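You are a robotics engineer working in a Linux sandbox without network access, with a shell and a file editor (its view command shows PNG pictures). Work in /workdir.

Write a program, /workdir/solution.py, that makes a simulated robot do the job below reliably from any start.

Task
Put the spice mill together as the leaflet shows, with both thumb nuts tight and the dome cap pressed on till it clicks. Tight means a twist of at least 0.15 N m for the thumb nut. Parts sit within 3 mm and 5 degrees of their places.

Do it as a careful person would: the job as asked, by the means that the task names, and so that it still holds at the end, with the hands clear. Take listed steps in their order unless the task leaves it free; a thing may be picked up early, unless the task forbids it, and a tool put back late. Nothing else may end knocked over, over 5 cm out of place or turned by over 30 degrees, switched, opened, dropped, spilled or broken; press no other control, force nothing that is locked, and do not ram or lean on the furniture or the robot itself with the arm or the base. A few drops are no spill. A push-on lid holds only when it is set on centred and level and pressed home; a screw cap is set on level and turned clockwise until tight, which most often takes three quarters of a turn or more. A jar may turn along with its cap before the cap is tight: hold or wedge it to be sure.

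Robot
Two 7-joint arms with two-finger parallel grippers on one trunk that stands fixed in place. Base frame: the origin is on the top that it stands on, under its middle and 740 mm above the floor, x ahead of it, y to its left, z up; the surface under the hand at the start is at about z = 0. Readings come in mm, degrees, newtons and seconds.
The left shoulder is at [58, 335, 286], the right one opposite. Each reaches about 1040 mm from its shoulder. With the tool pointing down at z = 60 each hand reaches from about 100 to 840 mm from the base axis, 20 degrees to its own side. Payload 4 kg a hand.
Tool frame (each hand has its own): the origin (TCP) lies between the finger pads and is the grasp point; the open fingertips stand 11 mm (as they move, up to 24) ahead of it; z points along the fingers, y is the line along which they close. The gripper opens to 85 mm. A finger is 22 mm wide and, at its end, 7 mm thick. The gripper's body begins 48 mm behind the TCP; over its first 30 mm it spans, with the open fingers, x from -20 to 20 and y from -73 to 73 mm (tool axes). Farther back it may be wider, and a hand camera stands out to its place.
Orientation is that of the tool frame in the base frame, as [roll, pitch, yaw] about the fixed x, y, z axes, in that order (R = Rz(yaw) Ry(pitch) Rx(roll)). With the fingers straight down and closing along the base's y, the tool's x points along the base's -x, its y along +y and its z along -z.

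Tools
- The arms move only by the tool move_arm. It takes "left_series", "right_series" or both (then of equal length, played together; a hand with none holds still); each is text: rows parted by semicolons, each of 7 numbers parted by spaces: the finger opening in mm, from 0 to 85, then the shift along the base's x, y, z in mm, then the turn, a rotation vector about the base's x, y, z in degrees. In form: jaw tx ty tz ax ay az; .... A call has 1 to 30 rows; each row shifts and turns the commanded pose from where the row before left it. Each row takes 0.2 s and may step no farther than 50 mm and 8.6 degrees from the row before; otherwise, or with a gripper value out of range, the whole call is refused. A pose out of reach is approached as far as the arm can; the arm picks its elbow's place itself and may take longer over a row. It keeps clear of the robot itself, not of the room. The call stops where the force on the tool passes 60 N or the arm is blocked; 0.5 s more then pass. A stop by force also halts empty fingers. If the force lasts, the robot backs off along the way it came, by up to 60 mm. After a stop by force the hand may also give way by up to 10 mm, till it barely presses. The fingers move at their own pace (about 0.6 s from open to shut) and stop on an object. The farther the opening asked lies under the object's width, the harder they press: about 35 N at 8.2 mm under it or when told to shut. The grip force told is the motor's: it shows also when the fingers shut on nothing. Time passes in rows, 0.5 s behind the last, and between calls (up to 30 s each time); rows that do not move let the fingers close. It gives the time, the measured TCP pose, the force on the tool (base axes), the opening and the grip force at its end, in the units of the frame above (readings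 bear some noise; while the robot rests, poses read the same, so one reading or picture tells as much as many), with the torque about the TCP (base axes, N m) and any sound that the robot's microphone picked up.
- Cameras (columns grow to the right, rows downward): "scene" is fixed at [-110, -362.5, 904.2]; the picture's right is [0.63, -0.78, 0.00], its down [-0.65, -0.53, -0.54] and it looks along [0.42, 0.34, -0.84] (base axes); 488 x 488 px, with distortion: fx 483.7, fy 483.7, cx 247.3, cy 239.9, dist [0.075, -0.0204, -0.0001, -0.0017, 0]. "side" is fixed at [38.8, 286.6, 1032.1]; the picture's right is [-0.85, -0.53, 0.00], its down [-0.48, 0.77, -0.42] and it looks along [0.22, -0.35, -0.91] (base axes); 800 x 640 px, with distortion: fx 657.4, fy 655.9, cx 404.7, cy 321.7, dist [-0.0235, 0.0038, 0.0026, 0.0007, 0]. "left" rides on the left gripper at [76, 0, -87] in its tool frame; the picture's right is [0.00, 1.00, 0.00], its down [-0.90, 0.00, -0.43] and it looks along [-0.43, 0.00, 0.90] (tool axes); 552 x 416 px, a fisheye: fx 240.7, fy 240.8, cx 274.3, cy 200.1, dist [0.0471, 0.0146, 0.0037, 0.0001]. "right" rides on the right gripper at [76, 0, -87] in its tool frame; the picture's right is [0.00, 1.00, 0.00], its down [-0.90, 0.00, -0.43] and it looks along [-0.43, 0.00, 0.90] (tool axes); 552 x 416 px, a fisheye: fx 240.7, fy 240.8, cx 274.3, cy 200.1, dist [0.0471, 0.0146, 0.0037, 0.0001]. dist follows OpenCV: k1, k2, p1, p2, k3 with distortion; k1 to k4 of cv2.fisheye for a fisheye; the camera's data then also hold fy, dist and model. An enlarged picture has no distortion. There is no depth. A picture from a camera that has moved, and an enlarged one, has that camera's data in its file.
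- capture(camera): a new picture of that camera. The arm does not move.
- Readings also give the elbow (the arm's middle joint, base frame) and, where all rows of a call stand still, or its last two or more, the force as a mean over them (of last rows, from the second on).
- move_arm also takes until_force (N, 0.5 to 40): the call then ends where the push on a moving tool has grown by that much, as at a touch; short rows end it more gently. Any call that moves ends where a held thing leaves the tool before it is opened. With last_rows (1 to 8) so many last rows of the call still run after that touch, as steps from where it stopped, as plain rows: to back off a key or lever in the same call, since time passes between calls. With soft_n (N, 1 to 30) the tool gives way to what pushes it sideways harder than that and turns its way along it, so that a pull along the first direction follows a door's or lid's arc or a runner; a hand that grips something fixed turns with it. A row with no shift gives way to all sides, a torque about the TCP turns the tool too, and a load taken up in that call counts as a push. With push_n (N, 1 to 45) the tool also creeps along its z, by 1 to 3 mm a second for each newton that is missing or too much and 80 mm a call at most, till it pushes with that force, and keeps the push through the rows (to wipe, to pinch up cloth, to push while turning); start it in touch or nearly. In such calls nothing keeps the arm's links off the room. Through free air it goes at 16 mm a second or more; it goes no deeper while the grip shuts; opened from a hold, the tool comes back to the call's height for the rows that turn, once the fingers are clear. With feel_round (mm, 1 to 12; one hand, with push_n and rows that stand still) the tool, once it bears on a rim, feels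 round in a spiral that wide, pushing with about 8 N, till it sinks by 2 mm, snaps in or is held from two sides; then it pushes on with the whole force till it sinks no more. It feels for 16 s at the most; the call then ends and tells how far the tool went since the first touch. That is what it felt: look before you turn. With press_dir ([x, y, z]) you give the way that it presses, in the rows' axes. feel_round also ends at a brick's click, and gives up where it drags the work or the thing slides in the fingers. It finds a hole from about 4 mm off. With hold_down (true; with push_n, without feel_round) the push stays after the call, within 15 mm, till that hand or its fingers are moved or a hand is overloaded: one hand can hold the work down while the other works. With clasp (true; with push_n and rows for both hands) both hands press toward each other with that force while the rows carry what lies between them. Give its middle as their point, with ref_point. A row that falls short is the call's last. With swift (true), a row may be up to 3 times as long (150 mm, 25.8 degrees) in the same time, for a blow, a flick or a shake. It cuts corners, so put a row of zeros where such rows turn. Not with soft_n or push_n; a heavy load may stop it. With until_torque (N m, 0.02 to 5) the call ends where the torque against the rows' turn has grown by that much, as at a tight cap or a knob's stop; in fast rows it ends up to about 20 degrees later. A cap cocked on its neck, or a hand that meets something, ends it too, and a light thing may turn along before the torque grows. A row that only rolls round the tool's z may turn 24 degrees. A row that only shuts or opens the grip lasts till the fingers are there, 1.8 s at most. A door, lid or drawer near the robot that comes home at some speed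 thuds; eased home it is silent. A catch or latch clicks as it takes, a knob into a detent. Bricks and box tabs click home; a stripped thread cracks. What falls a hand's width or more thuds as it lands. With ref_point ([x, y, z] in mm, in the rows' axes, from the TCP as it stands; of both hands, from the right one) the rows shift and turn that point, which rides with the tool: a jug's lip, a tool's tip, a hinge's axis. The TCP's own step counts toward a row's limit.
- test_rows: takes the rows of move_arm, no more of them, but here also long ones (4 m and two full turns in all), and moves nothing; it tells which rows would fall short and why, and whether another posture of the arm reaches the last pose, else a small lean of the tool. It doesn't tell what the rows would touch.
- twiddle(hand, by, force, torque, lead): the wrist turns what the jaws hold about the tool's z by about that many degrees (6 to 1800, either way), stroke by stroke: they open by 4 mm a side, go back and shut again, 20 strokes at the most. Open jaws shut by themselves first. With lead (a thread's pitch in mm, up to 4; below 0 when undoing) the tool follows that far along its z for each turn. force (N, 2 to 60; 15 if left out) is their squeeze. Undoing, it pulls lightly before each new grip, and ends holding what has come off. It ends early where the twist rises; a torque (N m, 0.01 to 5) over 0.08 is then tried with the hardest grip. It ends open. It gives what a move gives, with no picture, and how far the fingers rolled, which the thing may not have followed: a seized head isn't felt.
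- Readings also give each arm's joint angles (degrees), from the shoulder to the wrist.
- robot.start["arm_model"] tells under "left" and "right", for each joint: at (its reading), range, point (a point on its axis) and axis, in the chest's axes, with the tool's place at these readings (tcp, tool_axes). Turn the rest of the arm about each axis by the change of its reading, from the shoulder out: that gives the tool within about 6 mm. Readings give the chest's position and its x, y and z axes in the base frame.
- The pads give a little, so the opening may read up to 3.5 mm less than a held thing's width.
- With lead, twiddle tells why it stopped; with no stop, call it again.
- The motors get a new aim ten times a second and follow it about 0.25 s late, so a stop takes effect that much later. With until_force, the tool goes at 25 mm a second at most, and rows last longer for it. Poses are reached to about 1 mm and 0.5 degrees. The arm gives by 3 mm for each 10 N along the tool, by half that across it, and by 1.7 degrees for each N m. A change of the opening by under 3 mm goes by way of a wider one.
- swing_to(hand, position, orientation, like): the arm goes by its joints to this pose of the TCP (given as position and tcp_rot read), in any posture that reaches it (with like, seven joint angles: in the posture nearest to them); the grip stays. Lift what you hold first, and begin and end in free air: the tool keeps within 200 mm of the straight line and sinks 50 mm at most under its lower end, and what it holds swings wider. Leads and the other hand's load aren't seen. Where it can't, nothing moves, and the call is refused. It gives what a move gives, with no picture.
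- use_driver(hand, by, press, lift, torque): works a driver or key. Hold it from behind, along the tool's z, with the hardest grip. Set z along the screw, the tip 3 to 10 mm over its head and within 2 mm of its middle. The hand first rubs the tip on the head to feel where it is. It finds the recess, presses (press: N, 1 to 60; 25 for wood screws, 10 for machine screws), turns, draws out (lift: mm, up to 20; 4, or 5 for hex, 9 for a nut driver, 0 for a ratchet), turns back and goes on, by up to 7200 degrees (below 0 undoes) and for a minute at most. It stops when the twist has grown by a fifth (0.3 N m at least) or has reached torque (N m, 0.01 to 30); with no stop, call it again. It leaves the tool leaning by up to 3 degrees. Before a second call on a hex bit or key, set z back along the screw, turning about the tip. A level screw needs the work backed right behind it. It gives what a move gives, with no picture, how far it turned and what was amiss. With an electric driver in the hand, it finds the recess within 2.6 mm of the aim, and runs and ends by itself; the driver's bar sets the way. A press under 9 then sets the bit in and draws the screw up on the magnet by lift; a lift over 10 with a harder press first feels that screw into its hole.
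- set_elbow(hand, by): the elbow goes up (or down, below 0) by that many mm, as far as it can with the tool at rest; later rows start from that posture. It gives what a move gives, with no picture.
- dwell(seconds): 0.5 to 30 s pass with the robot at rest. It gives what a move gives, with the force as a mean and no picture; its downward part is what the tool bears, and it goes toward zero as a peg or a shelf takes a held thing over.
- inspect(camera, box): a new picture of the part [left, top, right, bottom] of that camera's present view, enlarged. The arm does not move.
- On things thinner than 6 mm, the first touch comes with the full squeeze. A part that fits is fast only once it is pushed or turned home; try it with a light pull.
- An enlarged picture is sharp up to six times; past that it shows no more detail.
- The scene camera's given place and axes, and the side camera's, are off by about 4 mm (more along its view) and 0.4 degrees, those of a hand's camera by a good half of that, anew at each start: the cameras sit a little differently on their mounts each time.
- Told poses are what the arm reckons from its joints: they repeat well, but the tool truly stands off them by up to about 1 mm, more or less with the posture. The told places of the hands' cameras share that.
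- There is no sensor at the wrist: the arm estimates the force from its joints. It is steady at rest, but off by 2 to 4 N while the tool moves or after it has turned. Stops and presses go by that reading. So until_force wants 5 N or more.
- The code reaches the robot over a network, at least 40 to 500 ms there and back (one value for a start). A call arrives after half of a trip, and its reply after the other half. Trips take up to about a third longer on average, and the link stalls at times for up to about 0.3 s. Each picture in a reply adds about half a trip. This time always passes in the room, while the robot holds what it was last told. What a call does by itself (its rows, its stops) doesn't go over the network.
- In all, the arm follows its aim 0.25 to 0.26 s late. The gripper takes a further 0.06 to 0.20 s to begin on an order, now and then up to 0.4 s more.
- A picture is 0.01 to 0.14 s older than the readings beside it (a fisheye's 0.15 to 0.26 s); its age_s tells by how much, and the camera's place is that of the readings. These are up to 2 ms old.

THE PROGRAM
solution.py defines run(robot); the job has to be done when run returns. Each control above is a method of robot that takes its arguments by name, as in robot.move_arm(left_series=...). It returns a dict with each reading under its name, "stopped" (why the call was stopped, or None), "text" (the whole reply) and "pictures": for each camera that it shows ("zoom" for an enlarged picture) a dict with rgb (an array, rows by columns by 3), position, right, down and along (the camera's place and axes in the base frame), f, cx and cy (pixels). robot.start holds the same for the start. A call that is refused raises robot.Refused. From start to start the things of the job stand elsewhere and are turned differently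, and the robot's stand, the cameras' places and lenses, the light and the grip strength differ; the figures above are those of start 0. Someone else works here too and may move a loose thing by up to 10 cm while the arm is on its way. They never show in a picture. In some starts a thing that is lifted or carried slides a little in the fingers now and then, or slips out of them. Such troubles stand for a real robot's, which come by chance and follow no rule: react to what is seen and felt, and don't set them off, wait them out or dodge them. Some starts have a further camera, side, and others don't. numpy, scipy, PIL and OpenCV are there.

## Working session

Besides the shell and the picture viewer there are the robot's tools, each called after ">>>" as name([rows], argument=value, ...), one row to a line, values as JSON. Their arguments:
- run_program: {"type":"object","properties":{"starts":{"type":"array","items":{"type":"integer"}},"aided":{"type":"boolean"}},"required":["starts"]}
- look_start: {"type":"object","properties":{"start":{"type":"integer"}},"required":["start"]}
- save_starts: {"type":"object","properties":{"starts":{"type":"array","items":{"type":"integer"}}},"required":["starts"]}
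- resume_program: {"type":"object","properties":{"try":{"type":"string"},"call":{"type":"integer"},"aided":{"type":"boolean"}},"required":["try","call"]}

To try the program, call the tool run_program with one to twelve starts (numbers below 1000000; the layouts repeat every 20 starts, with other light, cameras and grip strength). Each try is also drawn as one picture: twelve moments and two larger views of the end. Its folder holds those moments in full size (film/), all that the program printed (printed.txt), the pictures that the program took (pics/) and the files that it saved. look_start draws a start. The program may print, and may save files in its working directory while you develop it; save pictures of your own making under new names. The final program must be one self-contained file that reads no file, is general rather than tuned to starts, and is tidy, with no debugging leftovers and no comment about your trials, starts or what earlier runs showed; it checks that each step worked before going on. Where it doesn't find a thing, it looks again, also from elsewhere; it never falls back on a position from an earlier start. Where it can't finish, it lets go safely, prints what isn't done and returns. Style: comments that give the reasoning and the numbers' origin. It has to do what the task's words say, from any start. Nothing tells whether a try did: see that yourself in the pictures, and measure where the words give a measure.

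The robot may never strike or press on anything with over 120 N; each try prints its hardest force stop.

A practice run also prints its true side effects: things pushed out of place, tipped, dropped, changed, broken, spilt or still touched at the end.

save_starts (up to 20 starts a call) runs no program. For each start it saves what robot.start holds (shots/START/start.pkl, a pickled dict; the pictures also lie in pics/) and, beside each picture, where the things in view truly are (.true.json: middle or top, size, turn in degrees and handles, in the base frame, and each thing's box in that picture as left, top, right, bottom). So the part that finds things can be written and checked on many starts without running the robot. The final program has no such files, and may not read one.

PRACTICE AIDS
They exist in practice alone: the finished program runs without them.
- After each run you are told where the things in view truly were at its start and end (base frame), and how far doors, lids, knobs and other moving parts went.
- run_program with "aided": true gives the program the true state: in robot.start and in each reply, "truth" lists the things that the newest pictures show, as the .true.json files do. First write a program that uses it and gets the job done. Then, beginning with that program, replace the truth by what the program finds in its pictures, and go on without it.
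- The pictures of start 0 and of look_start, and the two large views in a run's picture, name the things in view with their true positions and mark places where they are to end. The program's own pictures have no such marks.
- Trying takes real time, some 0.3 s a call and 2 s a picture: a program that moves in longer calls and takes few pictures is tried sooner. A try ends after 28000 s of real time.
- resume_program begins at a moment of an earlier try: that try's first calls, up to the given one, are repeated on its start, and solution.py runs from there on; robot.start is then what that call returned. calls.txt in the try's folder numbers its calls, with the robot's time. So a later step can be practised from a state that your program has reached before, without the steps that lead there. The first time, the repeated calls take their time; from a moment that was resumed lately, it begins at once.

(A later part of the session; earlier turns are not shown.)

```bash
cd /workdir && cat src/50_arm.py src/60_room.py
```

```text
# ----------------------------------------------------------------------------
# One arm: its kinematics, its moves and its camera.
# ----------------------------------------------------------------------------

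WRIST_TO_TCP = 309.5
SPANS = (262, 718)  # the elbow's range puts the wrist 245 to 735 mm from the shoulder
TALLEST = 175.0  # mm; no loose thing stands higher than the finished mill
CRUISE = TALLEST + 35  # the TCP's height for an empty hand on its way
TOUCH = 6.0  # N; the force estimate is off by up to 4 N while the arm moves


class Setback(Exception):
    """Something didn't go as planned; the step is begun again from what can be seen."""


def downward(x, y, z, yaw=0.0):
    """The tool pointing straight down, its camera side toward `yaw`."""
    return shift(x, y, z) @ turn(z=yaw) @ turn(x=180)


def yaw_of(tools):
    """The `yaw` of tool poses, once they are leant back to point straight down."""
    return np.degrees(np.arctan2(tools[..., 1, 0] + tools[..., 0, 1], tools[..., 0, 0] - tools[..., 1, 1]))


class Arm:
    def __init__(self, robot, side, last_seen):
        self.robot, self.side, self.last_seen = robot, side, last_seen
        model = robot.start["arm_model"][side]
        chest = pose(robot.start["chest position"], np.array(robot.start["chest axes"]).T)
        self.joint_points = apply(chest, model["point"])
        self.joint_axes = unit(np.array(model["axis"]) @ chest[:3, :3].T)
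        self.joint_zero, self.limits = np.array(model["at"]), np.array(model["range"])
        self.tool_zero = chest @ pose(model["tcp"], Rotation.from_matrix(np.array(model["tool_axes"]).T).as_matrix())
        self.read(robot.start)
        self.aim, self.jaw = self.tool.copy(), self.opening
        self.lens = robot.start["pictures"][side]
        self.mount = inverse(self.tool) @ camera_pose(self.lens)
        self.table_tone = None
        self.load = None
        self.shoulder = np.r_[self.joint_points[0, :2], chest[2, 3]]
        self.sense = np.sign(self.joint_axes[0, 2])  # the two arms' roll joints count opposite ways
        self.set_home(370, 0, 330)

    def set_home(self, ahead, aside, height):
        """Home is where the arm waits: ahead of the shoulder, with the elbow up and every roll joint in mid range."""
        azimuth = heading((ahead, aside))
        self.home = downward(self.shoulder[0] + ahead, self.shoulder[1] + aside, height, azimuth)
        self.home_joints = self.follow(np.array([self.sense * azimuth, 10, 0, 90, 0, 80, 0]), self.home)

    def read(self, reply):
        self.tool = pose(reply[self.side + "_position"],
                         Rotation.from_euler("xyz", reply[self.side + "_tcp_rot"], degrees=True).as_matrix())
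        self.joints = np.array(reply[self.side + "_joint angles"])
        self.width = reply[self.side + "_grip_width"]
        self.opening = int(np.clip(round(self.width), 0, OPEN))
        self.reply = reply

    def forward(self, joints):
        """The tool's pose, and a point and an axis for each joint."""
        R, t, points, axes = np.eye(3), np.zeros(3), np.empty((7, 3)), np.empty((7, 3))
        for k, angle in enumerate(joints - self.joint_zero):
            points[k], axes[k] = R @ self.joint_points[k] + t, R @ self.joint_axes[k]
            Q = rotation(axes[k] * angle)
            R, t = Q @ R, Q @ (t - points[k]) + points[k]
        return pose(t, R) @ self.tool_zero, points, axes

    def follow(self, joints, target):
        """The joints at a nearby pose. Like the robot's own controller, this takes the least joint motion."""
        for _ in range(8):
            tool, points, axes = self.forward(joints)
            move, spin = step_between(tool, target)
            if norm(move) < 1 and norm(spin) < 0.3:
                return joints
            jacobian = np.vstack([np.cross(axes, tool[:3, 3] - points).T / 1000, axes.T])
            error = np.r_[move / 1000, np.radians(spin)]
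            joints = joints + np.degrees(jacobian.T @ np.linalg.solve(jacobian @ jacobian.T + 1e-6 * np.eye(6), error))
        return None

    def links(self, joints):
        """Points along the upper arm, the forearm and the hand."""
        tool, points, _ = self.forward(joints)
        knots = [self.shoulder, points[3], apply(tool, -WRIST_TO_TCP * Z), apply(tool, -120 * Z)]
        return np.vstack([np.linspace(a, b, 8) for a, b in zip(knots, knots[1:])])

    def span(self, tools):
        """From the shoulder to the wrist, for an array of tool poses."""
        return tools[..., :3, 3] - WRIST_TO_TCP * tools[..., :3, 2] - self.shoulder

    def strain(self, tools):
        """A cost for an array of tool poses: small for an easy posture, infinite for one out of reach."""
        span = self.span(tools)
        length = norm(span, axis=-1)
        tilt = np.degrees(np.arccos(np.clip(-tools[..., 2, 2], -1, 1)))
        roll = np.abs(wrap(yaw_of(tools) - np.degrees(np.arctan2(span[..., 1], span[..., 0]))))
        cost = (tilt / 12) ** 2 + (roll / 80) ** 2 + ((length - 480) / 190) ** 4
        return np.where((length > SPANS[0]) & (length < SPANS[1] - 15) & (tilt < 58) & (roll < 150), cost, np.inf)

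    def move(self, *targets, jaw=None, speed=160, rest=0, **options):
        """Go straight from target to target at `speed` mm a second. True if a stop that was asked for ended it."""
        self.jaw = self.jaw if jaw is None else jaw
        poses = [self.aim]
        for target in targets or [self.aim]:
            poses += poses_between(poses[-1], target, speed * 0.2, 8.4)
        poses += poses[-1:] * rest
        for k in range(0, len(poses) - 1, 30):
            some = poses[k:k + 31]
            rows = [np.r_[self.jaw, np.concatenate(step_between(a, b))] for a, b in zip(some, some[1:])]
            series = "; ".join(" ".join(f"{value:.3f}" for value in row) for row in rows)
            self.read(self.robot.move_arm(**{self.side + "_series": series}, **options))
            stopped, short = self.reply["stopped"], "out of reach" in self.reply["text"]
            self.aim = self.tool.copy() if stopped or short or "push_n" in options else some[-1]
            if self.load and self.width < max(1.5, self.load.width - 7):
                name, self.load = self.load.name, None
                self.last_seen[name] = self.tool[:3, 3] * (1, 1, 0)
                raise Setback(f"the {name} slipped out of the fingers")
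            if stopped and "as was asked" in stopped:
                return True
            if stopped or short:
                raise Setback(f"the {self.side} arm didn't get there: {stopped or 'out of reach'}")
        return False

    def creep(self, target, jaw=None):
        """Go to a pose in free air, feeling the way in case something has been put there."""
        if self.move(target, jaw=jaw, speed=40, rest=1, until_force=2 * TOUCH):
            raise Setback(f"the {self.side} hand met something on its way")

    def swing_home(self):
        """Go home by the joints, which also undoes the twist that the elbow gathers over many moves."""
        self.read(self.robot.swing_to(hand=self.side, position=self.home[:3, 3].tolist(),
                                      orientation=[180, 0, float(yaw_of(self.home))], like=self.home_joints.tolist()))
        self.aim = self.home.copy()

    def zoom(self, points):
        """An enlarged picture that holds the points. Under 92 pixels a box shows no more detail."""
        pixels = project(self.lens, self.tool @ self.mount, points)
        size = np.array(np.shape(self.lens["rgb"])[1::-1])
        half = min(max(np.ptp(pixels, axis=0).max() / 2, 46), size.min() / 2)
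        middle = np.clip((pixels.min(0) + pixels.max(0)) / 2, half, size - half)
        box = [int(round(v)) for v in (*(middle - half), *(middle + half))]
        return self.robot.inspect(camera=self.side, box=box)["pictures"]["zoom"]

    def calibrate(self):
        """The camera sits some millimetres off its told place; the finger pads in its view tell by how much."""
        sights = []
        for opening, strips in PAD_STRIPS.items():
            self.move(jaw=opening, rest=3)
            sights.append((View(self.zoom(apply(self.tool, 1.3 * strips.hull)), self.mount), strips))
        T, found = np.eye(4), 0.0
        for start in (shift(x, y) for x in (0, -3, 3) for y in (0, -2.5, 2.5)):
            T, found = max((T, found), fit(sights, start, self.mount, [3, 3, 4, 0.3, 0.3, 0.3], 3), key=second)
        self.mount = inverse(fit(sights, T, self.mount, [9, 9, 9, 0.6, 0.6, 0.6], 1)[0]) @ self.mount


# ----------------------------------------------------------------------------
# The table: what is known to be where, and how to get about between it.
# ----------------------------------------------------------------------------

WHEREVER_THE_BOX_IS = Shape([Lathe([(170, 0), (170, TALLEST)])], spacing=8)  # once it has been moved by up to 10 cm


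class Thing:
    """A part and its pose: in the base frame when loose, in the box's when fitted, in the tool's when held."""

    def __init__(self, name, T, width=None):
        self.name, self.shape, self.pose, self.width = name, SHAPES[name], T, width

    @property
    def middle(self):
        return apply(self.pose, self.shape.centre)

    def covers(self, point):
        """Whether the point lies within the thing's outline, seen from above."""
        sides = ConvexHull(apply(self.pose, self.shape.hull)[:, :2]).equations
        return (sides @ (point[0], point[1], 1)).max() < 0


class Room:
    def __init__(self, robot):
        self.last_seen, self.failed_picks = {}, []
        self.arms = [Arm(robot, side, self.last_seen) for side in ("left", "right")]
        self.fixtures = [(TRUNK, np.eye(4))] + [(COLUMN, shift(*arm.shoulder[:2])) for arm in self.arms]
        self.table = np.array([(-200.0, -800.0), (900.0, 800.0)])  # two corners; walls stand behind it and to its left
        self.leaflet, self.loose, self.fitted = None, [], []
        self.front_known = self.box_moved = False

    def known(self, name):
        return next((thing for thing in self.loose if thing.name == name), None)

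    @property
    def box(self):
        return self.known("box")

    def other(self, arm):
        return self.arms[arm is self.arms[0]]

    def bodies(self, without=()):
        bodies = self.fixtures + [(thing.shape, thing.pose) for thing in self.loose if thing not in without]
        return bodies + [(thing.shape, self.box.pose @ thing.pose) for thing in self.fitted
                         if self.box and thing not in without]

    def screens(self, arm, without=()):
        """All that may stand in the way of that arm's camera."""
        screens = self.bodies(without) + [(hand_shape(a.opening), a.tool) for a in self.arms]
        if arm.load and arm.load not in without:
            screens.append((arm.load.shape, arm.tool @ arm.load.pose))
        return screens

    def look(self, arm, points, without=()):
        return View(arm.zoom(points), arm.tool @ arm.mount, self.screens(arm, without), arm.table_tone)


class Space:
    """What one arm has to keep clear of, while the other one waits at home."""

    def __init__(self, room, arm, without=()):
        other = room.other(arm)
        self.arm, self.walls, self.other_links = arm, room.table[1], other.links(other.home_joints)
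        self.columns = [arm.shoulder[:2], other.shoulder[:2]]
        bodies = room.bodies(without) + [(hand_shape(OPEN), other.home)]
        if room.box_moved:
            bodies.append((WHEREVER_THE_BOX_IS, room.box.pose))
        self.cloud = np.vstack([apply(T, shape.cloud) for shape, T in bodies])

    def gap(self, shape, T):
        """The distance (up to 30 mm) from a body to the nearest thing other than the table."""
        near = self.cloud[((self.cloud - apply(T, shape.centre)) ** 2).sum(1) < (shape.radius + 30) ** 2]
        near = apply(inverse(T), near)
        near = near[((near > shape.low - 30) & (near < shape.high + 30)).all(1)]
        to_wall = (self.walls - apply(T, shape.hull)[:, :2].max(0)).min()
        return min(30, to_wall, shape.distance(near).min() if len(near) else 30)

    def is_free(self, tool, opening, load, margin):
        """Whether the hand and its load keep that margin to everything, the table included."""
        bodies = [(hand_shape(round(opening)), tool)] + ([(load.shape, tool @ load.pose)] if load else [])
        return all(min(apply(T, shape.hull)[:, 2].min(), self.gap(shape, T)) >= margin for shape, T in bodies)

    def walk(self, joints, poses):
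        """The joints after going through the poses, or None if a joint, a wall or the other arm is in the way."""
        arm = self.arm
        for a, b in zip([arm.forward(joints)[0]] + poses, poses):
            for T in poses_between(a, b, 45, 12):
                joints = arm.follow(joints, T)
                if joints is None or (joints < arm.limits[:, 0] + 2).any() or (joints > arm.limits[:, 1] - 2).any():
                    return None
                links = arm.links(joints)  # they are about 100 mm thick
                if (links[:, :2] > self.walls - 75).any() or cdist(links, self.other_links).min() < 115:
                    return None
        return joints

    def reaches(self, tool, opening):
        """Whether the arm gets there from home, coming down from above."""
        arm = self.arm
        if cdist(apply(tool, hand_shape(opening).hull)[:, :2], self.columns).min() < 70:
            return False  # the robot keeps its hands some 20 mm off the arms' columns
        way = self.sweep(arm.home_joints, arm.home, tool, max(tool[2, 3] + 20, CRUISE), 60)
        return self.walk(arm.home_joints, way + [tool]) is not None

    def sweep(self, joints, start, end, level, step):
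        """Tool poses that sweep round the arm's column, at that level if in reach, without winding up the wrist."""
        arm = self.arm

        def polar(T, near_roll):
            out, yaw = T[:3, 3] - arm.shoulder, yaw_of(T)
            lean = rotation_vector(T @ inverse(downward(0, 0, 0, yaw)))
            yaw = heading(arm.span(T)) + near_roll + wrap(yaw - heading(arm.span(T)) - near_roll)
            return np.r_[norm(out[:2]), heading(out), yaw, lean]

        a, b = polar(start, arm.sense * joints[6]), polar(end, 0)
        length = max(math.hypot(b[0] - a[0], math.radians(b[1] - a[1]) * max(a[0], b[0])), 2 * norm(b[2:] - a[2:]))
        poses = []
        for radius, azimuth, yaw, *lean in np.linspace(a, b, math.ceil(length / step) + 2):
            T = pose(arm.shoulder + radius * rotation(azimuth * Z) @ X) @ turn(*lean) @ downward(0, 0, 0, yaw)
            span = arm.span(T)
            low, high = T[2, 3] - span[2] + np.sqrt(np.maximum(np.square(SPANS) - span[:2] @ span[:2], 0))
            T[2, 3] = min(max(level, low) if norm(span[:2]) < SPANS[0] else level, high)
            poses.append(T)
        return poses

    def route(self, joints, start, end, opening, load=None):
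        """The sweep from start to end, lifted over whatever stands between."""
        # A part is carried no higher than it must be; an empty hand stays above all that may have been moved.
        level, step, poses = max(min(start[2, 3], end[2, 3]), 0 if load else CRUISE), 16, []
        for T in self.sweep(joints, start, end, level, step):
            lifted = (shift(z=up) @ T for up in [*range(0, 420 - int(T[2, 3]), 10), *range(-10, -100, -10)])
            poses.append(next((U for U in lifted if self.is_free(U, opening, load, 18)), T))
        heights, along = np.array([T[2, 3] for T in poses]), step * np.arange(len(poses))
        heights[[0, -1]] = np.maximum(heights[[0, -1]], (start[2, 3], end[2, 3]))
        ramped = (heights - np.maximum(np.abs(along[:, None] - along) - step, 0)).max(1)
        return [shift(z=z - T[2, 3]) @ T for z, T in zip(ramped, poses)] + [end]

    def vantage(self, tool, thing, opening, load):
        """A free pose, turned like `tool` if that can be, with the camera as straight over the thing as it can be.

        Seen from straight above and with the same turn of the hand, errors of height and of the mount drop out.
        """
        level = downward(0, 0, 0, yaw_of(tool))
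        points = thinned(apply(thing.pose, thing.shape.cloud), 40)
        for axes, aside, back, up in itertools.product((level, tool), (0, 110, -110), (0, 35, 70), (200, 235, 270, 310)):
            eye = thing.middle + level[:3, :3] @ (back, aside, -up)
            T = pose(eye - axes[:3, :3] @ self.arm.mount[:3, 3], axes)
            sight = apply(inverse(T @ self.arm.mount), thing.middle)
            in_view = -0.7 < sight[1] / sight[2] < 0 < sight[2]  # between the picture's top and the fingertips
            if load:
                to_load = inverse(T @ load.pose)
                in_view &= load.shape.hides(apply(to_load, points), apply(to_load, eye)).mean() < 0.3
            if in_view and self.arm.strain(T) < np.inf and self.is_free(T, opening, load, 20) and self.reaches(T, opening):
                return T
        return tool @ shift(z=-110)


def go(room, arm, target, jaw=None):
    """Take a hand, with what it holds, to a pose in free air. The other arm is sent home first."""
    go_home(room, room.other(arm))
    space, opening = Space(room, arm), max(arm.opening, jaw or 0)
    straight = poses_between(arm.aim, target, 10, 5)
    if (len(straight) < 18 and space.walk(arm.joints, [target]) is not None
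            and all(space.is_free(T, jaw or arm.opening, arm.load, 6) for T in straight[:-1])):
        arm.creep(target, jaw)
        return
    poses = space.route(arm.joints, arm.aim, target, opening, arm.load)
    if space.walk(arm.joints, poses) is None:
        go_home(room, arm)
        poses = space.route(arm.joints, arm.aim, target, opening, arm.load)
        if space.walk(arm.joints, poses) is None:
            raise Setback(f"the {arm.side} arm has no way there")
    bottom = lowest(arm.load.shape, target @ arm.load.pose) if arm.load else lowest(hand_shape(0), target)
    wary = np.clip(TALLEST - bottom, 0, max(poses[-2][2, 3] - target[2, 3], 0))
    arm.move(*poses[:-2:2], poses[-2], shift(z=wary) @ target, jaw=jaw, rest=int(wary == 0))
    if wary:
        arm.creep(target)


def go_home(room, arm):
    if norm(arm.aim - arm.home) > 0.01:
        space = Space(room, arm)
        poses = space.route(arm.joints, arm.aim, arm.home, arm.opening, arm.load)
        if space.walk(arm.joints, poses) is None:
            arm.move(shift(z=max(0, CRUISE + 60 - arm.aim[2, 3])) @ arm.aim)  # a swing may sink by 50 mm
        else:
            arm.move(*poses[:-1:2], arm.home)
        if np.abs(arm.joints - arm.home_joints).max() > 6:
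            arm.swing_home()


def hover_over(room, spot, height, yaws=range(0, 360, 30)):
    """Bring a hand, and so its camera, over a spot: the one that holds something, else the one with the easier way."""
    options = []
    for arm, yaw, up in itertools.product([arm for arm in room.arms if arm.load] or room.arms, yaws, (0, 70)):
        T = downward(spot[0], spot[1], height + up, yaw)
        options.append((arm.strain(T) + norm(T - arm.aim) / 200 + up / 20, arm, T))
    spaces = {arm: Space(room, arm) for arm in room.arms}
    for cost, arm, T in sorted(options, key=first):
        opening = arm.opening if arm.load else OPEN
        if cost < np.inf and spaces[arm].is_free(T, opening, arm.load, 20) and spaces[arm].reaches(T, opening):
            try:
                go(room, arm, T, jaw=None if arm.load else OPEN)
                return arm
            except Setback:
                break
    return None
```

```bash
cd /workdir && cat src/70_survey.py src/80_plan.py
```

```text
# ----------------------------------------------------------------------------
# Finding things: wide pictures tell where the table isn't bare, enlarged ones what lies there.
# ----------------------------------------------------------------------------

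CELL = 2.5
FLOOR_PLAN = np.moveaxis(np.mgrid[-200:900:CELL, -800:800:CELL, 0:1][..., 0], 0, -1)
KIT = ["box", "holder", "drawer", "ring", "spindle", "hopper", "bridge", "nut", "nut", "collar", "crank", "cap"]
# Spots that bring all of the table steeply under a camera, the likeliest first.
LOOKOUTS = [(330, 0), (330, 280), (330, -280), (110, 150), (110, -150), (500, 400), (500, -400),
            (220, 450), (220, -480), (-40, 170), (-40, -170)]
# In enlarged pictures a part's own shape reaches a likelihood of 0.5 to 0.9, and a wrong one seldom 0.45.
LIKELY, SURE = 0.4, 0.58


def missing(room):
    names = list(KIT)
    for thing in room.loose + room.fitted + [arm.load for arm in room.arms if arm.load]:
        names.remove(thing.name)
    return names


def from_above(view, mask):
    """A mask of a picture, laid on the table's plane."""
    pixels = view.project(FLOOR_PLAN)
    in_lens = norm(pixels - view.size / 2, axis=-1) < 0.47 * view.size[0]
    return (sample(np.float32(mask), pixels) > 0.5) & view.shows(pixels) & in_lens


def wide_view(room, arm):
    view = View(arm.robot.capture(camera=arm.side)["pictures"][arm.side], arm.tool @ arm.mount, room.screens(arm))
    if arm.table_tone is None:  # most of what lies under the hand is bare table
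        under = (norm(FLOOR_PLAN[..., :2] - arm.tool[:2, 3], axis=-1) < 200) & from_above(view, ~view.covered())
        arm.table_tone = np.median(sample(view.tone, view.project(FLOOR_PLAN))[under], 0)
    view.table_tone = arm.table_tone
    return view


def find_furniture(room, views):
    """The table reaches as far as its wood shows; the leaflet's foot is a 420 mm wide notch in that wood."""
    wood = np.any([from_above(view, (view.likeness("table") > 0.5) & ~view.covered()) for view in views], axis=0)
    labels, _ = ndimage.label(ndimage.binary_opening(wood, iterations=4))
    cells = FLOOR_PLAN[labels == np.bincount(labels[labels > 0]).argmax()]
    room.table = np.array([cells[:, :2].min(0), cells[:, :2].max(0)])
    wood = wood[FLOOR_PLAN[:, 0, 0] < room.table[1, 0] - 50]  # its back edge is no notch
    window = FLOOR_PLAN[:57, :193] - FLOOR_PLAN[20, 96]
    matches = []
    for yaw in np.arange(-7.5, 8, 0.75):
        x, y, _ = np.moveaxis(np.abs(apply(shift(x=-30) @ turn(z=-yaw), window)), -1, 0)
        foot = (x < 30) & (y < 210)
        rim = (apply(turn(z=-yaw), window)[..., 0] < 60) & (x < 50) & (y < 230) & ~foot
        _, score, _, (column, row) = cv2.minMaxLoc(
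            cv2.matchTemplate(np.float32(wood), np.float32(rim) - np.float32(foot), cv2.TM_CCORR))
        matches.append((score, pose(FLOOR_PLAN[row + 20, column + 96]) @ turn(z=yaw)))
    room.leaflet = max(matches, key=first)[1]
    room.fixtures += [(shape, room.leaflet @ T) for shape, T in LEAFLET]


def on_table(room, points):
    """Whether points lie on the table and off the leaflet, whose drawings look like the parts."""
    x, y, _ = np.moveaxis(apply(inverse(room.leaflet), points), -1, 0)
    within = (points[..., :2] > room.table[0] + 10) & (points[..., :2] < room.table[1] - 10)
    return within.all(-1) & ((x < -4) | (np.abs(y) > 214))


def identify(view, names, spot, reach, fallen):
    """The likeliest (likelihood, name, pose) for what lies at a spot. Likely sizes and upright poses go first."""
    names = sorted(set(names), key=lambda name: abs(math.log(SHAPES[name].radius / reach)))
    ways = [(name, (0, 0, 0)) for name in names] + [(name, lean) for name in names for lean in RESTS[name] if fallen]
    best = (0.0, None, None)
    for name, lean in ways:
        if best[0] < SURE or name == best[1] or (SHAPES[name].radius < 20 and SHAPES[best[1]].radius < 20):
            score, T = recognise(view, name, ways_to_lie(name, lean, spot), reach)
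            best = max(best, (score, name, T), key=first)
    return best


def is_taken(room, point):
    return any(thing.covers(point) for thing in room.loose)


def scan(room, arm, fallen):
    """Enlarge the unexplained patches near the hand, and note down what is sure.

    Gives the (promise, spot) of each patch that wants a better look, and guesses at what lies right under the hand.
    """
    view = wide_view(room, arm)
    # Shadows and glare differ from the table too, but they have no sharp edges.
    odd = (view.likeness("table") < 0.5) & ndimage.binary_dilation(norm(view.grain(1.0), axis=-1) > 0.45, iterations=3)
    distance = norm(FLOOR_PLAN[..., :2] - arm.tool[:2, 3], axis=-1)
    untried = on_table(room, FLOOR_PLAN) & (distance < 1.1 * view.eye[2])
    doubts, guesses = [], []
    while missing(room):
        view.screens = room.screens(arm)
        labels, _ = ndimage.label(ndimage.binary_opening(from_above(view, odd & ~view.covered()) & untried))
        patches = [(distance[labels == k].mean(), labels == k)
                   for k, cells in enumerate(np.bincount(labels.ravel())) if k and cells * CELL ** 2 > 100]
        for away, patch in sorted(patches, key=first):
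            spot = (FLOOR_PLAN[patch].min(0) + FLOOR_PLAN[patch].max(0)) / 2
            reach, score = np.ptp(FLOOR_PLAN[patch], axis=0).max() / 2 + 10, LIKELY - 0.03
            if reach < 190 and away < 0.65 * view.eye[2]:
                close = room.look(arm, np.vstack([around(spot, reach + 25), spot + 115 * Z]))
                score, name, T = identify(close, missing(room), spot, reach, fallen or away < 60)
                score *= bool(name) and on_table(room, apply(T, SHAPES[name].centre))
                if score > SURE:
                    thing = Thing(name, T)  # a small find inside a large one was a piece of it, such as its knob
                    room.loose = [other for other in room.loose if not thing.covers(other.middle)] + [thing]
                    break
                if score > LIKELY and away < 60:
                    guesses.append((score, Thing(name, T)))
            doubts.append((score, spot))
            untried &= ~patch
        else:
            break
    return doubts, guesses


def survey(room, name=None, near=None):
    """Look over the table, beginning `near`, till such a part is found (or every part, if none is named)."""
    lookouts = [np.r_[spot, 0.0] for spot in LOOKOUTS]
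    if near is not None:
        lookouts = [near] + sorted(lookouts, key=lambda spot: norm(spot - near))
    # Each errand is (promise, spot, height of the hand). The first lookouts rank just under a likely find. Guesses
    # are believed once every doubtful patch has been looked at; the other lookouts come after that.
    errands = [(LIKELY * (k < (1 if name else 3)) - 0.001 * k, spot, 320) for k, spot in enumerate(lookouts)]
    visited, guesses = [], []
    while errands and len(visited) < 25:
        errands.sort(key=first, reverse=True)
        promise, spot, height = errands.pop(0)
        if promise < 0:
            for _, thing in sorted(guesses, key=first, reverse=True):
                if thing.name in missing(room) and not is_taken(room, thing.middle):
                    room.loose.append(thing)
        if room.known(name) or not missing(room):
            return
        if height < 320:
            if is_taken(room, spot) or any(norm(spot - earlier) < 45 for earlier in visited):
                continue
            visited.append(spot)
        if arm := hover_over(room, spot, height):
            doubts, more = scan(room, arm, fallen=bool(name))
            errands, guesses = errands + [(promise, spot, 220) for promise, spot in doubts], guesses + more


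def find_front(room):
    """From above the box looks the same both ways round. Its front is the side that isn't walnut in the middle."""
    box = room.box
    for out in sorted((box.pose[:3, 1], -box.pose[:3, 1]), key=lambda out: norm(box.middle + 170 * out - (300, 0, 0))):
        arm = hover_over(room, box.middle + 160 * out, 230, heading(out) + np.array([-90, -45, 45, 90]))
        if arm:
            view = room.look(arm, around(box.middle, 85), [box])
            _, box.pose = recognise(view, "box", [box.pose, box.pose @ turn(z=180)], 8)
            facing = box.pose @ turn(z=180 * (box.pose[:3, 1] @ out > 0))
            middle, sides = (np.median(sample(view.tone, view.project(apply(facing, [[(x, -46, 33) for x in xs]]))), 1)
                             for xs in (range(-24, 25, 6), (-48, -42, -36, 36, 42, 48)))
            box.pose = facing @ turn(z=180 * (norm(middle - sides) < 0.25))
            room.front_known = True
            return


def follow_box(room):
    """Find the box again, with all that is on it, after it has been pushed or moved."""
    box, last = room.box, room.box.pose
    for spot in apply(last, [(0, 0, 0), (0, -90, 0), (90, 0, 0), (-90, 0, 0)]):
        if arm := hover_over(room, spot, 340):
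            view, found = room.look(arm, around(last[:3, 3], 230)), []
            for _, box.pose in search(view, box.shape, [last @ turn(z=yaw) for yaw in range(-84, 85, 7)], 130)[:6]:
                view.screens = room.screens(arm, [box])
                found.append(recognise(view, "box", [box.pose], 0))
            score, box.pose = max(found + [(SURE, last)], key=first)
            if score > SURE:
                room.box_moved = False
                return
    raise Setback("the box is nowhere to be seen")


# ----------------------------------------------------------------------------
# Planning: where to grip a part, and where the hand has room to put it.
# ----------------------------------------------------------------------------

SPARE = 10  # mm by which the fingers open wider than the part

# Where parts are held: a point between the pads, the line of closing, the width, and how far past the point the
# fingertips reach. A part's first hold keeps the fingertips just clear of the mill when the part is on its seat.
HOLDS = {
    "box": [((0, y, 55.5), Y, 28, 2) for y in (34, -34)],
    "drawer": [((0, -29.5, 24), X, 58, 9), ((0, 13, 20), X, 54, 9), ((0, 50.5, 26), Y, 4, 6)],
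    "ring": [((0, 0, 14), Y, 44, 5)],
    "spindle": [((0, 0, z), Y, 8, 12) for z in (78, 55, 42)],
    "hopper": [((0, 0, 39), Y, 58, 6)],
    "bridge": [((0, 0, 4.5), Y, 18, 3.3), ((0, 3, 4.5), Z, 9, 4), ((30, 0, 4.5), Y, 18, 3.3)],
    "nut": [((0, 0, 9), Y, 23, 5)],
    "collar": [((0, 0, 14), Y, 18, 8)],
    "crank": [((34, 0, 4.5), Y, 16, 3.3), ((63.5, 0, 29), X, 23, 5), ((63.5, 0, 29), Y, 23, 5)],
    "cap": [((0, 0, 6), Y, 18, 4.8)],
}
Grip = collections.namedtuple("Grip", "cost width tool for_fitting")
Plan = collections.namedtuple("Plan", "cost arm grip tool")


@functools.cache
def grips(name):
    """All grips of a part, with the tool's pose in the part's frame. Leaning and shallow ones serve fallen parts."""
    found = []
    for rank, (point, axis, width, depth) in enumerate(HOLDS[name]):
        sides = (1, -1) if name in PERIOD else (1,)
        for side, pitch, reach, aside in itertools.product(sides, range(-180, 180, 10), (depth, 1.5), (0, -5, 5)):
            y, z = side * axis, rotation(pitch * axis) @ (-Y if axis is Z else -Z)
            tool = pose(point, np.c_[np.cross(y, z), y, z]) @ shift(aside, 0, reach - fingertip(width))
            if hand_shape(width + SPARE).distance(apply(inverse(tool), SHAPES[name].cloud)).min() > 1:
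                cost = 2 * rank + 3 * (reach < depth) + 3 * bool(aside)
                # The spindle can't be stood up on the table, so it is fitted in whatever grip it was picked up.
                for_fitting = name == "spindle" or cost == pitch == 0
                looks_away = tool[:2, 0] @ point[:2] > 10  # the camera is on the side away from the end that is fitted
                found.append(Grip(cost + 3 * looks_away, width, tool, for_fitting))
    return found


def alike(name, T):
    """All poses in which a part at T looks the same. Those of a leaning round part include ones with y level."""
    if name not in PERIOD and not is_upright(T):
        T = T @ turn(z=heading(T[2]))
    flips = [np.eye(4)] + [turn_about(SHAPES[name].centre, (180, 0, 0))] * (name in ALIKE_UPSIDE_DOWN)
    return np.array([T @ turn(z=yaw) @ flip for yaw in range(0, 360, PERIOD.get(name, 15)) for flip in flips])


def easiest(space, tools, width, limit=np.inf):
    """Of an array of tool poses, the (cost, pose) with the easiest posture and the most room on the way down."""
    costs = space.arm.strain(tools) + np.where(lowest(hand_shape(width), tools) > 0.9, 0, np.inf)
    best = (np.inf, None)
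    for k in np.argsort(costs):
        if costs[k] >= min(best[0], limit):
            break
        gaps = np.array([space.gap(hand_shape(width + SPARE), shift(z=up) @ tools[k]) for up in (0, 10, 30, 60)])
        cost = costs[k] + ((np.maximum(10 - gaps[:2], 0) / 4) ** 2).sum()
        if gaps.min() > 0.5 and cost < min(best[0], limit) and space.reaches(tools[k], width + SPARE):
            best = (cost, tools[k])
    return best


def plan_pick(room, thing, sequel):
    """The best way to take a thing, or None; `sequel(space, grip)` is the cost of what is to be done with it."""
    poses, options = alike(thing.name, thing.pose), []
    for space in (Space(room, arm, [thing]) for arm in room.arms):
        for grip in grips(thing.name):
            tools = poses @ grip.tool
            tools = tools[(np.abs(tools[:, 2, 1]) < 0.3) & (lowest(hand_shape(grip.width), tools) > 0.9)]
            # What has failed on a thing that still lies there isn't tried again.
            for failed in room.failed_picks:
                tools = tools[(norm(tools[:, :3, 3] - failed[:3, 3], axis=1) > 8) | (tools[:, :3, 0] @ failed[:3, 0] < 0.9)]
            if len(tools):
                options.append((grip.cost + space.arm.strain(tools).min(), space, grip, tools))
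    best = Plan(np.inf, None, None, None)
    for least, space, grip, tools in sorted(options, key=first):
        if least < best.cost and least + (later := sequel(space, grip)) < best.cost:
            cost, tool = easiest(space, tools, grip.width, best.cost - grip.cost - later)
            best = min(best, Plan(grip.cost + later + cost, space.arm, grip, tool), key=first)
    return best if best.arm else None


def landing(name, grip_tool, width):
    """The (cost, tool pose) for leaving a held part at the origin, as near to upright as the grip allows.

    A part falls onto its base by itself from a lean of 20 degrees, the flat bridge from 45.
    """
    best = (np.inf, None)
    for lean in [(0, 0, 0)] * (name != "spindle") + RESTS[name]:
        for T in alike(name, resting(name, lean)):
            fingers = (T @ grip_tool)[:3, 2]
            tilt = angle_between(fingers, -Z)
            left = np.clip(tilt - 35, 0, 45 if name == "bridge" else 20)
            if tilt - left < 56:
                T = turn(*(left * unit(np.cross(fingers, -Z)))) @ T
                T = shift(z=-lowest(SHAPES[name], T)) @ T
                drop = max(0, 1.1 - lowest(hand_shape(width), T @ grip_tool))
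                cost = norm(lean) / 1.5 + ((tilt - left) / 15) ** 2 + left / 5 + drop ** 2 / 4
                best = min(best, (cost, shift(z=drop) @ T @ grip_tool), key=first)
    return best


def free_spots(space, near, radius):
    """Spots in easy reach of both arms for a part of that radius, the roomiest and nearest first."""
    spots = np.mgrid[200:470:30, -270:280:30, 0:1].reshape(3, -1).T
    spots = spots[cdist(spots[:, :2], space.columns).min(1) > 220]
    spare = cdist(spots[:, :2], space.cloud[space.cloud[:, 2] < 160, :2]).min(1) - radius
    order = np.argsort(norm(spots[:, :2] - near[:2], axis=1) / 10 - np.minimum(spare, 75))
    return spots[order[spare[order] > 8]]


# The room in front of the box that the drawer and the hand pass through.
DRAWER_WAY = Shape([Block(47, (-166, -56), (2, 45)), Block(68, (-170, -40), (45, 200))], spacing=8)
# Before it goes in, the drawer stands on the table, 3.5 mm short of the plinth.
DRAWER_READY = shift(y=-112)


def drawer_can_enter(spaces, box_pose, margin):
    tools = box_pose @ DRAWER_READY @ np.array([grip.tool for grip in grips("drawer") if grip.for_fitting])
    return (spaces[0].gap(DRAWER_WAY, box_pose) > margin
            and any(easiest(space, tools, HOLDS["drawer"][0][2])[0] < np.inf for space in spaces))


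def box_moves(room):
    """Poses to which the box can be slid so that the drawer can enter, the smallest move first."""
    box = room.box
    around_box = Space(room, room.arms[0], [box])
    spaces = [Space(room, arm, [box, room.known("drawer")]) for arm in room.arms]
    moves = itertools.product(range(-150, 151, 15), range(-150, 151, 15), range(-96, 97, 8))
    for x, y, yaw in sorted(moves, key=lambda move: (math.hypot(*move[:2]) / 45) ** 4 + (move[2] / 26) ** 4):
        T = shift(x, y) @ box.pose @ turn(z=yaw)
        if (spaces[0].gap(DRAWER_WAY, T) > 6 and around_box.gap(box.shape, T) > 12
                and all(around_box.gap(box.shape, step) > 3 for step in poses_between(box.pose, T, 10, 8))
                and drawer_can_enter(spaces, T, 6)):
            yield T
```

```bash
cd /workdir && cat src/85_hands.py src/90_job.py
```

```text
# ----------------------------------------------------------------------------
# Taking parts and putting them down.
# ----------------------------------------------------------------------------

# Of a thing that is where it was, 0.75 or more of the outline is found; of the pale drawer, 0.5.
STILL_THERE = 0.3


def forget(room, thing):
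    if thing is room.box:
        room.box_moved = True
    else:
        room.loose.remove(thing)
        room.last_seen[thing.name] = thing.middle
    raise Setback(f"the {thing.name} isn't where it was")


def framing(shape, T):
    return apply(T, shape.hull + 8 * unit(shape.hull - shape.centre))


def nudged(thing):
    return [turn_about(thing.middle, (0, 0, yaw)) @ thing.pose for yaw in (0, -5, 5, -10, 10)]


def look_down_at(room, arm, thing, tool):
    """Correct a thing's pose by a picture from straight above, taken with the hand turned like `tool`."""
    opening = arm.opening if arm.load else OPEN
    go(room, arm, Space(room, arm).vantage(tool, thing, opening, arm.load), None if arm.load else OPEN)
    view = room.look(arm, around(thing.middle, thing.shape.radius + 14), [thing])
    score, T = recognise(view, thing.name, nudged(thing), 12)
    if score < (SURE if thing is room.box else LIKELY - 0.1):
        forget(room, thing)
    thing.pose = T
    return view


def look_again_at(room, arm, thing, earlier=None):
    """Correct a thing's pose by a picture from where the hand is. With an earlier view, its height comes out too."""
    view = room.look(arm, framing(thing.shape, thing.pose), [thing])
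    if len(view.outline(thing.shape, thing.pose)) < 60:  # the hand hides it
        return
    sights, spread = [(view, thing.shape)], play(thing.name, thing.pose)
    T, found = fit(sights, thing.pose, pose(thing.middle), spread, 4)
    for _, start in search(view, thing.shape, nudged(thing), 15)[:3] if found < 0.7 else []:
        elsewhere, more = fit(sights, start, pose(thing.middle), spread, 5)
        if more > found + 0.1:
            T, found = elsewhere, more
    if found < (0.55 if thing is room.box else STILL_THERE):  # half of a box that slid along still matches
        forget(room, thing)
    if earlier and norm(T - thing.pose) < 3:
        spread[2] = 2
        T, _ = fit(sights + [(earlier, thing.shape)], T, pose(thing.middle), spread, 1.5)
    thing.pose = T


def look_in_hand(room, arm):
    """Correct the pose of the held part: it may have slid down between the pads, or turned between them."""
    load, pads = arm.load, arm.tool @ shift(z=fingertip(arm.load.width) - 6)
    T = arm.tool @ load.pose
    view = room.look(arm, framing(load.shape, T), [load])
    fits = []
    for down, pitch in itertools.product((0, 4, 8), (0, -9, 9)):
        start = shift(z=-down) @ pads @ turn(y=pitch) @ inverse(pads) @ T
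        seen, found = fit([(view, load.shape)], start, pads, [1.2, 0.3, 3, 0.3, 5, 0.3], 3)
        fits.append((found - 0.08 * bool(down or pitch), seen))
        if found > (0.5 if load.name == "drawer" else 0.8):
            break
    found, seen = max(fits, key=first)
    if found < STILL_THERE:
        raise Setback(f"the {load.name} doesn't sit in the fingers as it should")
    load.pose = inverse(arm.tool) @ seen


def shut_on(arm, name, width):
    arm.move(jaw=0, rest=1)
    if not width - 4 < arm.width < width + 2:
        raise Setback(f"the fingers didn't shut on the {name}")


def grasp(room, thing, plan):
    """Look at a thing from above and from close by, then come down on it and shut the fingers."""
    arm, grip, relative = plan.arm, plan.grip, inverse(thing.pose) @ plan.tool
    room.failed_picks.append(plan.tool)
    view = look_down_at(room, arm, thing, plan.tool)
    top = apply(thing.pose, thing.shape.hull)[:, 2].max()
    go(room, arm, shift(z=top + 14 - lowest(hand_shape(grip.width), plan.tool)) @ thing.pose @ relative, grip.width + SPARE)
    look_again_at(room, arm, thing, view)
    tool = thing.pose @ relative
    arm.move(shift(z=arm.aim[2, 3] - tool[2, 3]) @ tool)
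    if arm.move(tool, speed=20, rest=1, until_force=1.5 * TOUCH) and arm.tool[2, 3] > tool[2, 3] + 2:
        raise Setback(f"the fingers met something beside the {thing.name}")
    shut_on(arm, thing.name, grip.width)
    room.failed_picks.clear()
    return tool


def pick(room, thing, plan):
    arm, tool = plan.arm, grasp(room, thing, plan)
    room.loose.remove(thing)
    # The pads centre the part and square it up; along them, it stays where the hand's reading puts it.
    off = apply(inverse(arm.tool), tool[:3, 3]) * (1, 0, 1)
    arm.load = Thing(thing.name, pose(off) @ inverse(plan.grip.tool), plan.grip.width)
    arm.move(shift(z=35) @ arm.aim, speed=50)
    return arm


def let_go(arm, rise):
    arm.load = None
    arm.move(jaw=min(arm.opening + SPARE, OPEN), rest=1)
    arm.move(shift(z=rise) @ arm.aim, speed=60, rest=1)


def set_down(room, arm):
    """Leave the held part on a free spot. It is looked for afresh, since it may tip or roll."""
    load, space = arm.load, Space(room, arm)
    _, tool = landing(load.name, inverse(load.pose), load.width)
    if tool is None:
        tool = pose(axes=arm.aim)
        tool[2, 3] = max(-lowest(load.shape, tool @ load.pose), 2 - lowest(hand_shape(load.width), tool))
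    turned = np.array([turn(z=yaw) @ tool for yaw in range(0, 360, 15)])
    for spot in free_spots(space, arm.tool[:3, 3], load.shape.radius):
        _, tool = easiest(space, pose(spot) @ turned, load.width)
        if tool is not None:
            go(room, arm, shift(z=12) @ tool)
            arm.move(shift(z=0.5) @ tool, speed=10, rest=1, until_force=TOUCH)
            room.last_seen[load.name] = spot
            let_go(arm, 80)
            return
    raise Setback(f"there is no free spot for the {load.name}")


def find(room, name):
    if room.box_moved:
        follow_box(room)
    if not room.known(name):
        survey(room, name, room.last_seen.get(name))
        if not room.known(name):
            raise Setback(f"the {name} is nowhere to be seen")
    if room.box and not room.front_known:
        find_front(room)
    return room.known(name)


def take(room, name, seats):
    """Pick a part up so that it can go to one of the seats (poses in the box's frame).

    A part that has fallen over, or lies where the hand can only lean in, is first stood up on a free spot.
    """
    def fitting(space, grip):
        return easiest(space, room.box.pose @ seats @ grip.tool, grip.width)[0] if grip.for_fitting else np.inf

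    for _ in range(5):
        thing = find(room, name)
        find(room, "box")
        if plan := plan_pick(room, thing, fitting):
            return pick(room, thing, plan)
        if not (plan := plan_pick(room, thing, lambda space, grip: landing(name, grip.tool, grip.width)[0])):
            break
        set_down(room, pick(room, thing, plan))
    room.failed_picks.clear()
    raise Setback(f"the {name} can't be gripped where it lies")


# ----------------------------------------------------------------------------
# The job, in the leaflet's order.
# ----------------------------------------------------------------------------

# For each part that goes on from above, its heights in the box's frame when seated and when clear of the mill.
FITS = {
    "ring": (52, 66),
    "spindle": (47, 79),
    "hopper": (59.4, 162),
    "bridge": (104.5, 162),
    "nut": (120, 132),
    "collar": (114, 162),
    "crank": (137, 162),
    "cap": (148, 163),
}
DRAWER_SEAT = shift(0, -20.5, 12)
NUT_TIGHT_Z = 114
NUT_PITCH = 0.8
NUT_TORQUE = 0.25  # N m; a good margin over the 0.15 that is asked for
# The fits have 0.4 to 0.6 mm of play, and friction leaves the arm as far off its aim. A part that catches is
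# therefore tried again, at points 0.5 mm apart on a sunflower spiral.
TRIES = [0.3 * math.sqrt(max(k - 1, 0)) * rotation(137.5 * k * Z) @ X for k in range(36)]


def seat_of(name, x=0.0):
    return shift(x, 0, FITS[name][0])


def check_seated(room, arm, name, seat):
    """Note a part down as fitted if a picture shows it on its seat, else as loose where it is seen."""
    shape, T = SHAPES[name], room.box.pose @ seat
    view = room.look(arm, around(apply(T, shape.centre), shape.radius + 10))
    seen, found = fit([(view, shape)], T, pose(apply(T, shape.centre), room.box.pose), [1, 1, 4, 3, 3, 3], 4)
    move, spin = step_between(T, seen)
    room.fitted.append(Thing(name, seat))
    return found, move, spin


def square_yaw(room, views):
    """How the spindle's square is turned in the box's frame, within 45 degrees of zero."""
    fits = []
    for yaw in range(-45, 45, 15):
        T = room.box.pose @ seat_of("spindle") @ turn(z=yaw)
        T, found = fit([(view, SQUARE) for view in views], T, T, [1, 1, 1, 0, 0, 10], 1.2)
        fits.append((found, wrap(heading((inverse(room.box.pose) @ T)[:3, 0]), 90)))
    return max(fits)[1]


def look_at_square(room, arm):
    top = apply(room.box.pose @ seat_of("spindle"), SQUARE.centre)
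    return room.look(arm, around(top, 14), [thing for thing in room.fitted if thing.name == "spindle"])


def feel_onto(room, arm, seat):
    """Lower the held part till it bears on its seat. Where it catches higher up, lift it and try a little aside."""
    name = arm.load.name
    seated, _ = FITS[name]

    def tool_at(height, aside):
        return room.box.pose @ pose(aside + (height - seated) * Z) @ seat @ inverse(arm.load.pose)

    def height():
        return (inverse(room.box.pose) @ arm.tool @ arm.load.pose)[2, 3]

    caught, k = np.inf, 0
    while k < len(TRIES):
        arm.move(tool_at(height(), TRIES[k]))
        arm.move(tool_at(seated - 3, TRIES[k]), speed=6, rest=1, until_force=TOUCH)
        if height() < seated + 2.2:
            return
        k, caught = 1 if height() < caught - 4 else k + 1, min(caught, height())
        arm.move(shift(z=3.5) @ arm.aim, speed=20)
        if k % 4 == 1:
            look_in_hand(room, arm)
        if k % 12 == 1:
            look_again_at(room, arm, room.box)
    raise Setback(f"the {name} doesn't go onto its seat")


def put_on(room, name, x=0.0):
    """Fit a part from above."""
    seated, clear = FITS[name]
    seat = seat_of(name, x)
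    arm = take(room, name, alike(name, seat))
    _, tool = easiest(Space(room, arm), room.box.pose @ alike(name, seat) @ inverse(arm.load.pose), arm.load.width)
    if tool is None:
        raise Setback(f"there is no room to fit the {name}")
    goal = inverse(room.box.pose) @ tool @ arm.load.pose
    view = look_down_at(room, arm, room.box, tool)
    if name == "crank":
        go(room, arm, shift(z=clear + 10 - seated) @ room.box.pose @ shift(y=30) @ goal @ inverse(arm.load.pose))
        goal = goal @ turn(z=square_yaw(room, [look_at_square(room, arm)]))
    look_in_hand(room, arm)
    go(room, arm, shift(z=clear - seated) @ room.box.pose @ goal @ inverse(arm.load.pose))
    look_again_at(room, arm, room.box, view)
    look_in_hand(room, arm)
    feel_onto(room, arm, goal)
    if name == "crank":  # the leaflet shows it in line with the bridge; the spindle turns along
        start, axis = shift(z=1.5) @ arm.aim, apply(room.box.pose, np.zeros(3))
        arm.move(*[turn_about(axis, (0, 0, yaw)) @ start for yaw in np.linspace(0, -heading(goal[:3, 0]), 20)], rest=2)
    let_go(arm, max(clear - seated, 25))
    look_again_at(room, arm, room.box)
    check_seated(room, arm, name, seat)


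def clear_front(room):
    """Slide the box a little if the drawer has no room to go in."""
    box, drawer = find(room, "box"), find(room, "drawer")
    if drawer_can_enter([Space(room, arm, [box, drawer]) for arm in room.arms], box.pose, 1):
        return
    for T in itertools.islice(box_moves(room), 8):
        def sliding(space, grip):
            return easiest(space, T[None] @ grip.tool, grip.width)[0] if tilt_of(grip.tool) > 179 else np.inf

        if plan := plan_pick(room, box, sliding):
            arm = plan.arm
            grasp(room, box, plan)
            arm.move(shift(z=arm.aim[2, 3] + 0.5 - (T @ plan.grip.tool)[2, 3]) @ T @ plan.grip.tool, speed=30, rest=2)
            box.pose = T
            let_go(arm, 90)
            look_down_at(room, arm, box, arm.aim)
            return
    raise Setback("there is no room in front of the box")


def put_drawer_in(room):
    """Slide the drawer in till the fingers, which hold its front, are about to meet the box."""
    clear_front(room)
    arm, box = take(room, "drawer", DRAWER_READY[None]), room.box
    drawer, level_grip = arm.load, inverse(arm.load.pose)
    view = look_down_at(room, arm, box, box.pose @ DRAWER_READY @ level_grip)
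    look_in_hand(room, arm)
    go(room, arm, box.pose @ shift(z=18) @ DRAWER_READY @ inverse(drawer.pose))
    look_again_at(room, arm, box, view)
    # With 2.3 mm of headroom it has to be level to under a degree. No picture tells that, but the table makes it so.
    arm.move(box.pose @ DRAWER_READY @ inverse(drawer.pose), speed=10, rest=1, until_force=TOUCH)
    arm.load, room.last_seen["drawer"] = None, (box.pose @ DRAWER_READY)[:3, 3]
    arm.move(jaw=drawer.width + SPARE, rest=1)
    arm.move(box.pose @ DRAWER_READY @ level_grip, rest=2)
    shut_on(arm, "drawer", drawer.width)
    arm.load, drawer.pose = drawer, inverse(level_grip)

    def tool_at(depth):
        return box.pose @ shift(0, depth, 13.1) @ DRAWER_READY @ level_grip

    arm.move(tool_at(0), speed=30)
    try:
        for depth in (22, 48, 78):  # the light box gives way before a touch can be felt, so it is watched instead
            before = box.pose
            stopped = arm.move(tool_at(depth), speed=15, rest=1, until_force=2 * TOUCH)
            look_again_at(room, arm, box)
            if stopped or (inverse(before) @ box.pose)[1, 3] > depth / 5:
                raise Setback("the drawer caught on the box")
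    except Setback:
        arm.move(tool_at(0), speed=30)
        raise
    let_go(arm, 60)
    room.fitted.append(Thing("drawer", shift(0, depth, 12) @ DRAWER_READY))


def hand_for(room, tools, width):
    """The arm that takes one of the tool poses (in the box's frame) most easily, and that pose."""
    box = find(room, "box")
    cost, tool, arm = min(((*easiest(Space(room, arm), box.pose @ tools, width), arm) for arm in room.arms), key=first)
    if tool is None:
        raise Setback("neither hand has room at the mill")
    return arm, inverse(box.pose) @ tool


def push_drawer_home(room):
    drawer = room.fitted[0]
    # The side of the shut fingers, 11 mm from the TCP, meets the knob, which ends 52.5 mm before the drawer's origin.
    tools = np.array([DRAWER_SEAT @ downward(0, -88.5, 36, yaw) for yaw in (-90, 90)])
    arm, tool = hand_for(room, tools, 0)
    view = look_down_at(room, arm, room.box, room.box.pose @ tool)
    go(room, arm, room.box.pose @ tool, jaw=0)
    look_again_at(room, arm, room.box, view)
    arm.move(room.box.pose @ shift(y=29) @ tool, speed=10, rest=1, until_force=2 * TOUCH)
    arm.move(room.box.pose @ tool, room.box.pose @ shift(z=70) @ tool, speed=60, rest=1)
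    look_again_at(room, arm, room.box)
    room.fitted.remove(drawer)
    check_seated(room, arm, "drawer", DRAWER_SEAT)


def tighten(room, x):
    nut = next(thing for thing in room.fitted if thing.name == "nut" and thing.pose[0, 3] == x)
    width = HOLDS["nut"][0][2]
    # With the fingertips at 120 mm the pads cover the knurl all the way down, and the knuckles clear the spindle.
    arm, tool = hand_for(room, np.array([downward(x, 0, 120 + fingertip(width), yaw) for yaw in range(0, 360, 30)]), width)
    view = look_down_at(room, arm, room.box, room.box.pose @ tool)
    for _ in range(5):  # a call makes about two and a half of the seven turns
        go(room, arm, room.box.pose @ shift(z=25) @ tool, jaw=width + SPARE)
        look_again_at(room, arm, room.box, view)
        view = None
        if arm.move(room.box.pose @ shift(z=25) @ tool, room.box.pose @ tool, speed=20, rest=1, until_force=1.5 * TOUCH):
            raise Setback("the fingers met something beside the nut")
        arm.read(arm.robot.twiddle(hand=arm.side, by=1800, torque=NUT_TORQUE, lead=NUT_PITCH))
        text = arm.reply["text"]
        arm.aim = arm.tool.copy()
        arm.move(shift(z=25) @ arm.aim, jaw=width + SPARE, speed=60, rest=1)
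        if "rose to the torque" in text:
            look_again_at(room, arm, room.box)
            room.fitted.remove(nut)
            check_seated(room, arm, "nut", shift(x, 0, NUT_TIGHT_Z))
            return
    raise Setback("the nut doesn't come tight")


def press_cap(room):
    top = seat_of("cap")[2, 3] + SHAPES["cap"].high[2]
    arm, tool = hand_for(room, np.array([downward(0, 0, top + fingertip(0) + 12, yaw) for yaw in range(0, 360, 30)]), 0)
    go(room, arm, room.box.pose @ tool, jaw=0)
    look_again_at(room, arm, room.box)
    arm.move(room.box.pose @ shift(z=-10) @ tool, speed=10, rest=1, until_force=TOUCH)
    arm.move(rest=10, push_n=25)
    clicked = "snap" in arm.reply["text"]
    arm.move(shift(z=40) @ arm.aim, speed=60)
    if not clicked:
        raise Setback("the cap didn't click")


STEPS = [
    ("put the drawer in", put_drawer_in),
    ("push the drawer home", push_drawer_home),
    ("fit the grinding ring", put_on, "ring"),
    ("fit the spindle", put_on, "spindle"),
    ("fit the hopper", put_on, "hopper"),
    ("fit the bridge", put_on, "bridge"),
    ("put the first thumb nut on", put_on, "nut", -POST_X),
    ("tighten the first thumb nut", tighten, -POST_X),
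    ("put the second thumb nut on", put_on, "nut", POST_X),
    ("tighten the second thumb nut", tighten, POST_X),
    ("fit the collar", put_on, "collar"),
    ("fit the crank", put_on, "crank"),
    ("put the dome cap on", put_on, "cap"),
    ("press the dome cap home", press_cap),
]


def get_ready(room):
    for arm in room.arms:
        arm.move(shift(z=380 - arm.aim[2, 3]) @ arm.aim, pose(arm.home[:3, 3] + 50 * Z, arm.aim))
    views = []
    for arm in room.arms:
        arm.swing_home()
        arm.calibrate()
    for arm, pitch in itertools.product(room.arms, (12, -20)):
        arm.move(arm.home @ turn(y=pitch), rest=2)
        views.append(wide_view(room, arm))
    find_furniture(room, views)
    for arm in room.arms:  # from now on each waits high up and swung outward, as far as the wall allows
        arm.set_home(330, min(120 * np.sign(arm.shoulder[1]), room.table[1, 1] - 115 - arm.shoulder[1]), 410)
    survey(room)


def recover(room):
    """After a setback: hands up and empty."""
    for arm in room.arms:
        if arm.aim[2, 3] < CRUISE + 10:
            if not arm.load:
                arm.move(jaw=min(arm.opening + 4, OPEN))
            arm.move(shift(z=CRUISE + 10 - arm.aim[2, 3]) @ arm.aim, speed=50)
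        if arm.load:
            set_down(room, arm)


def do_steps(room, steps):
    for k, (words, step, *arguments) in enumerate(steps):
        for attempt in range(3):
            try:
                if attempt:
                    recover(room)
                step(room, *arguments)
                break
            except Setback as setback:
                print(f"Trying to {words}: {setback}.")
        else:
            print("Not done:", ", ".join(words for words, *_ in steps[k:]))
            break
    for arm in room.arms:
        go_home(room, arm)


def run(robot):
    room = Room(robot)
    get_ready(room)
    do_steps(room, STEPS)
```

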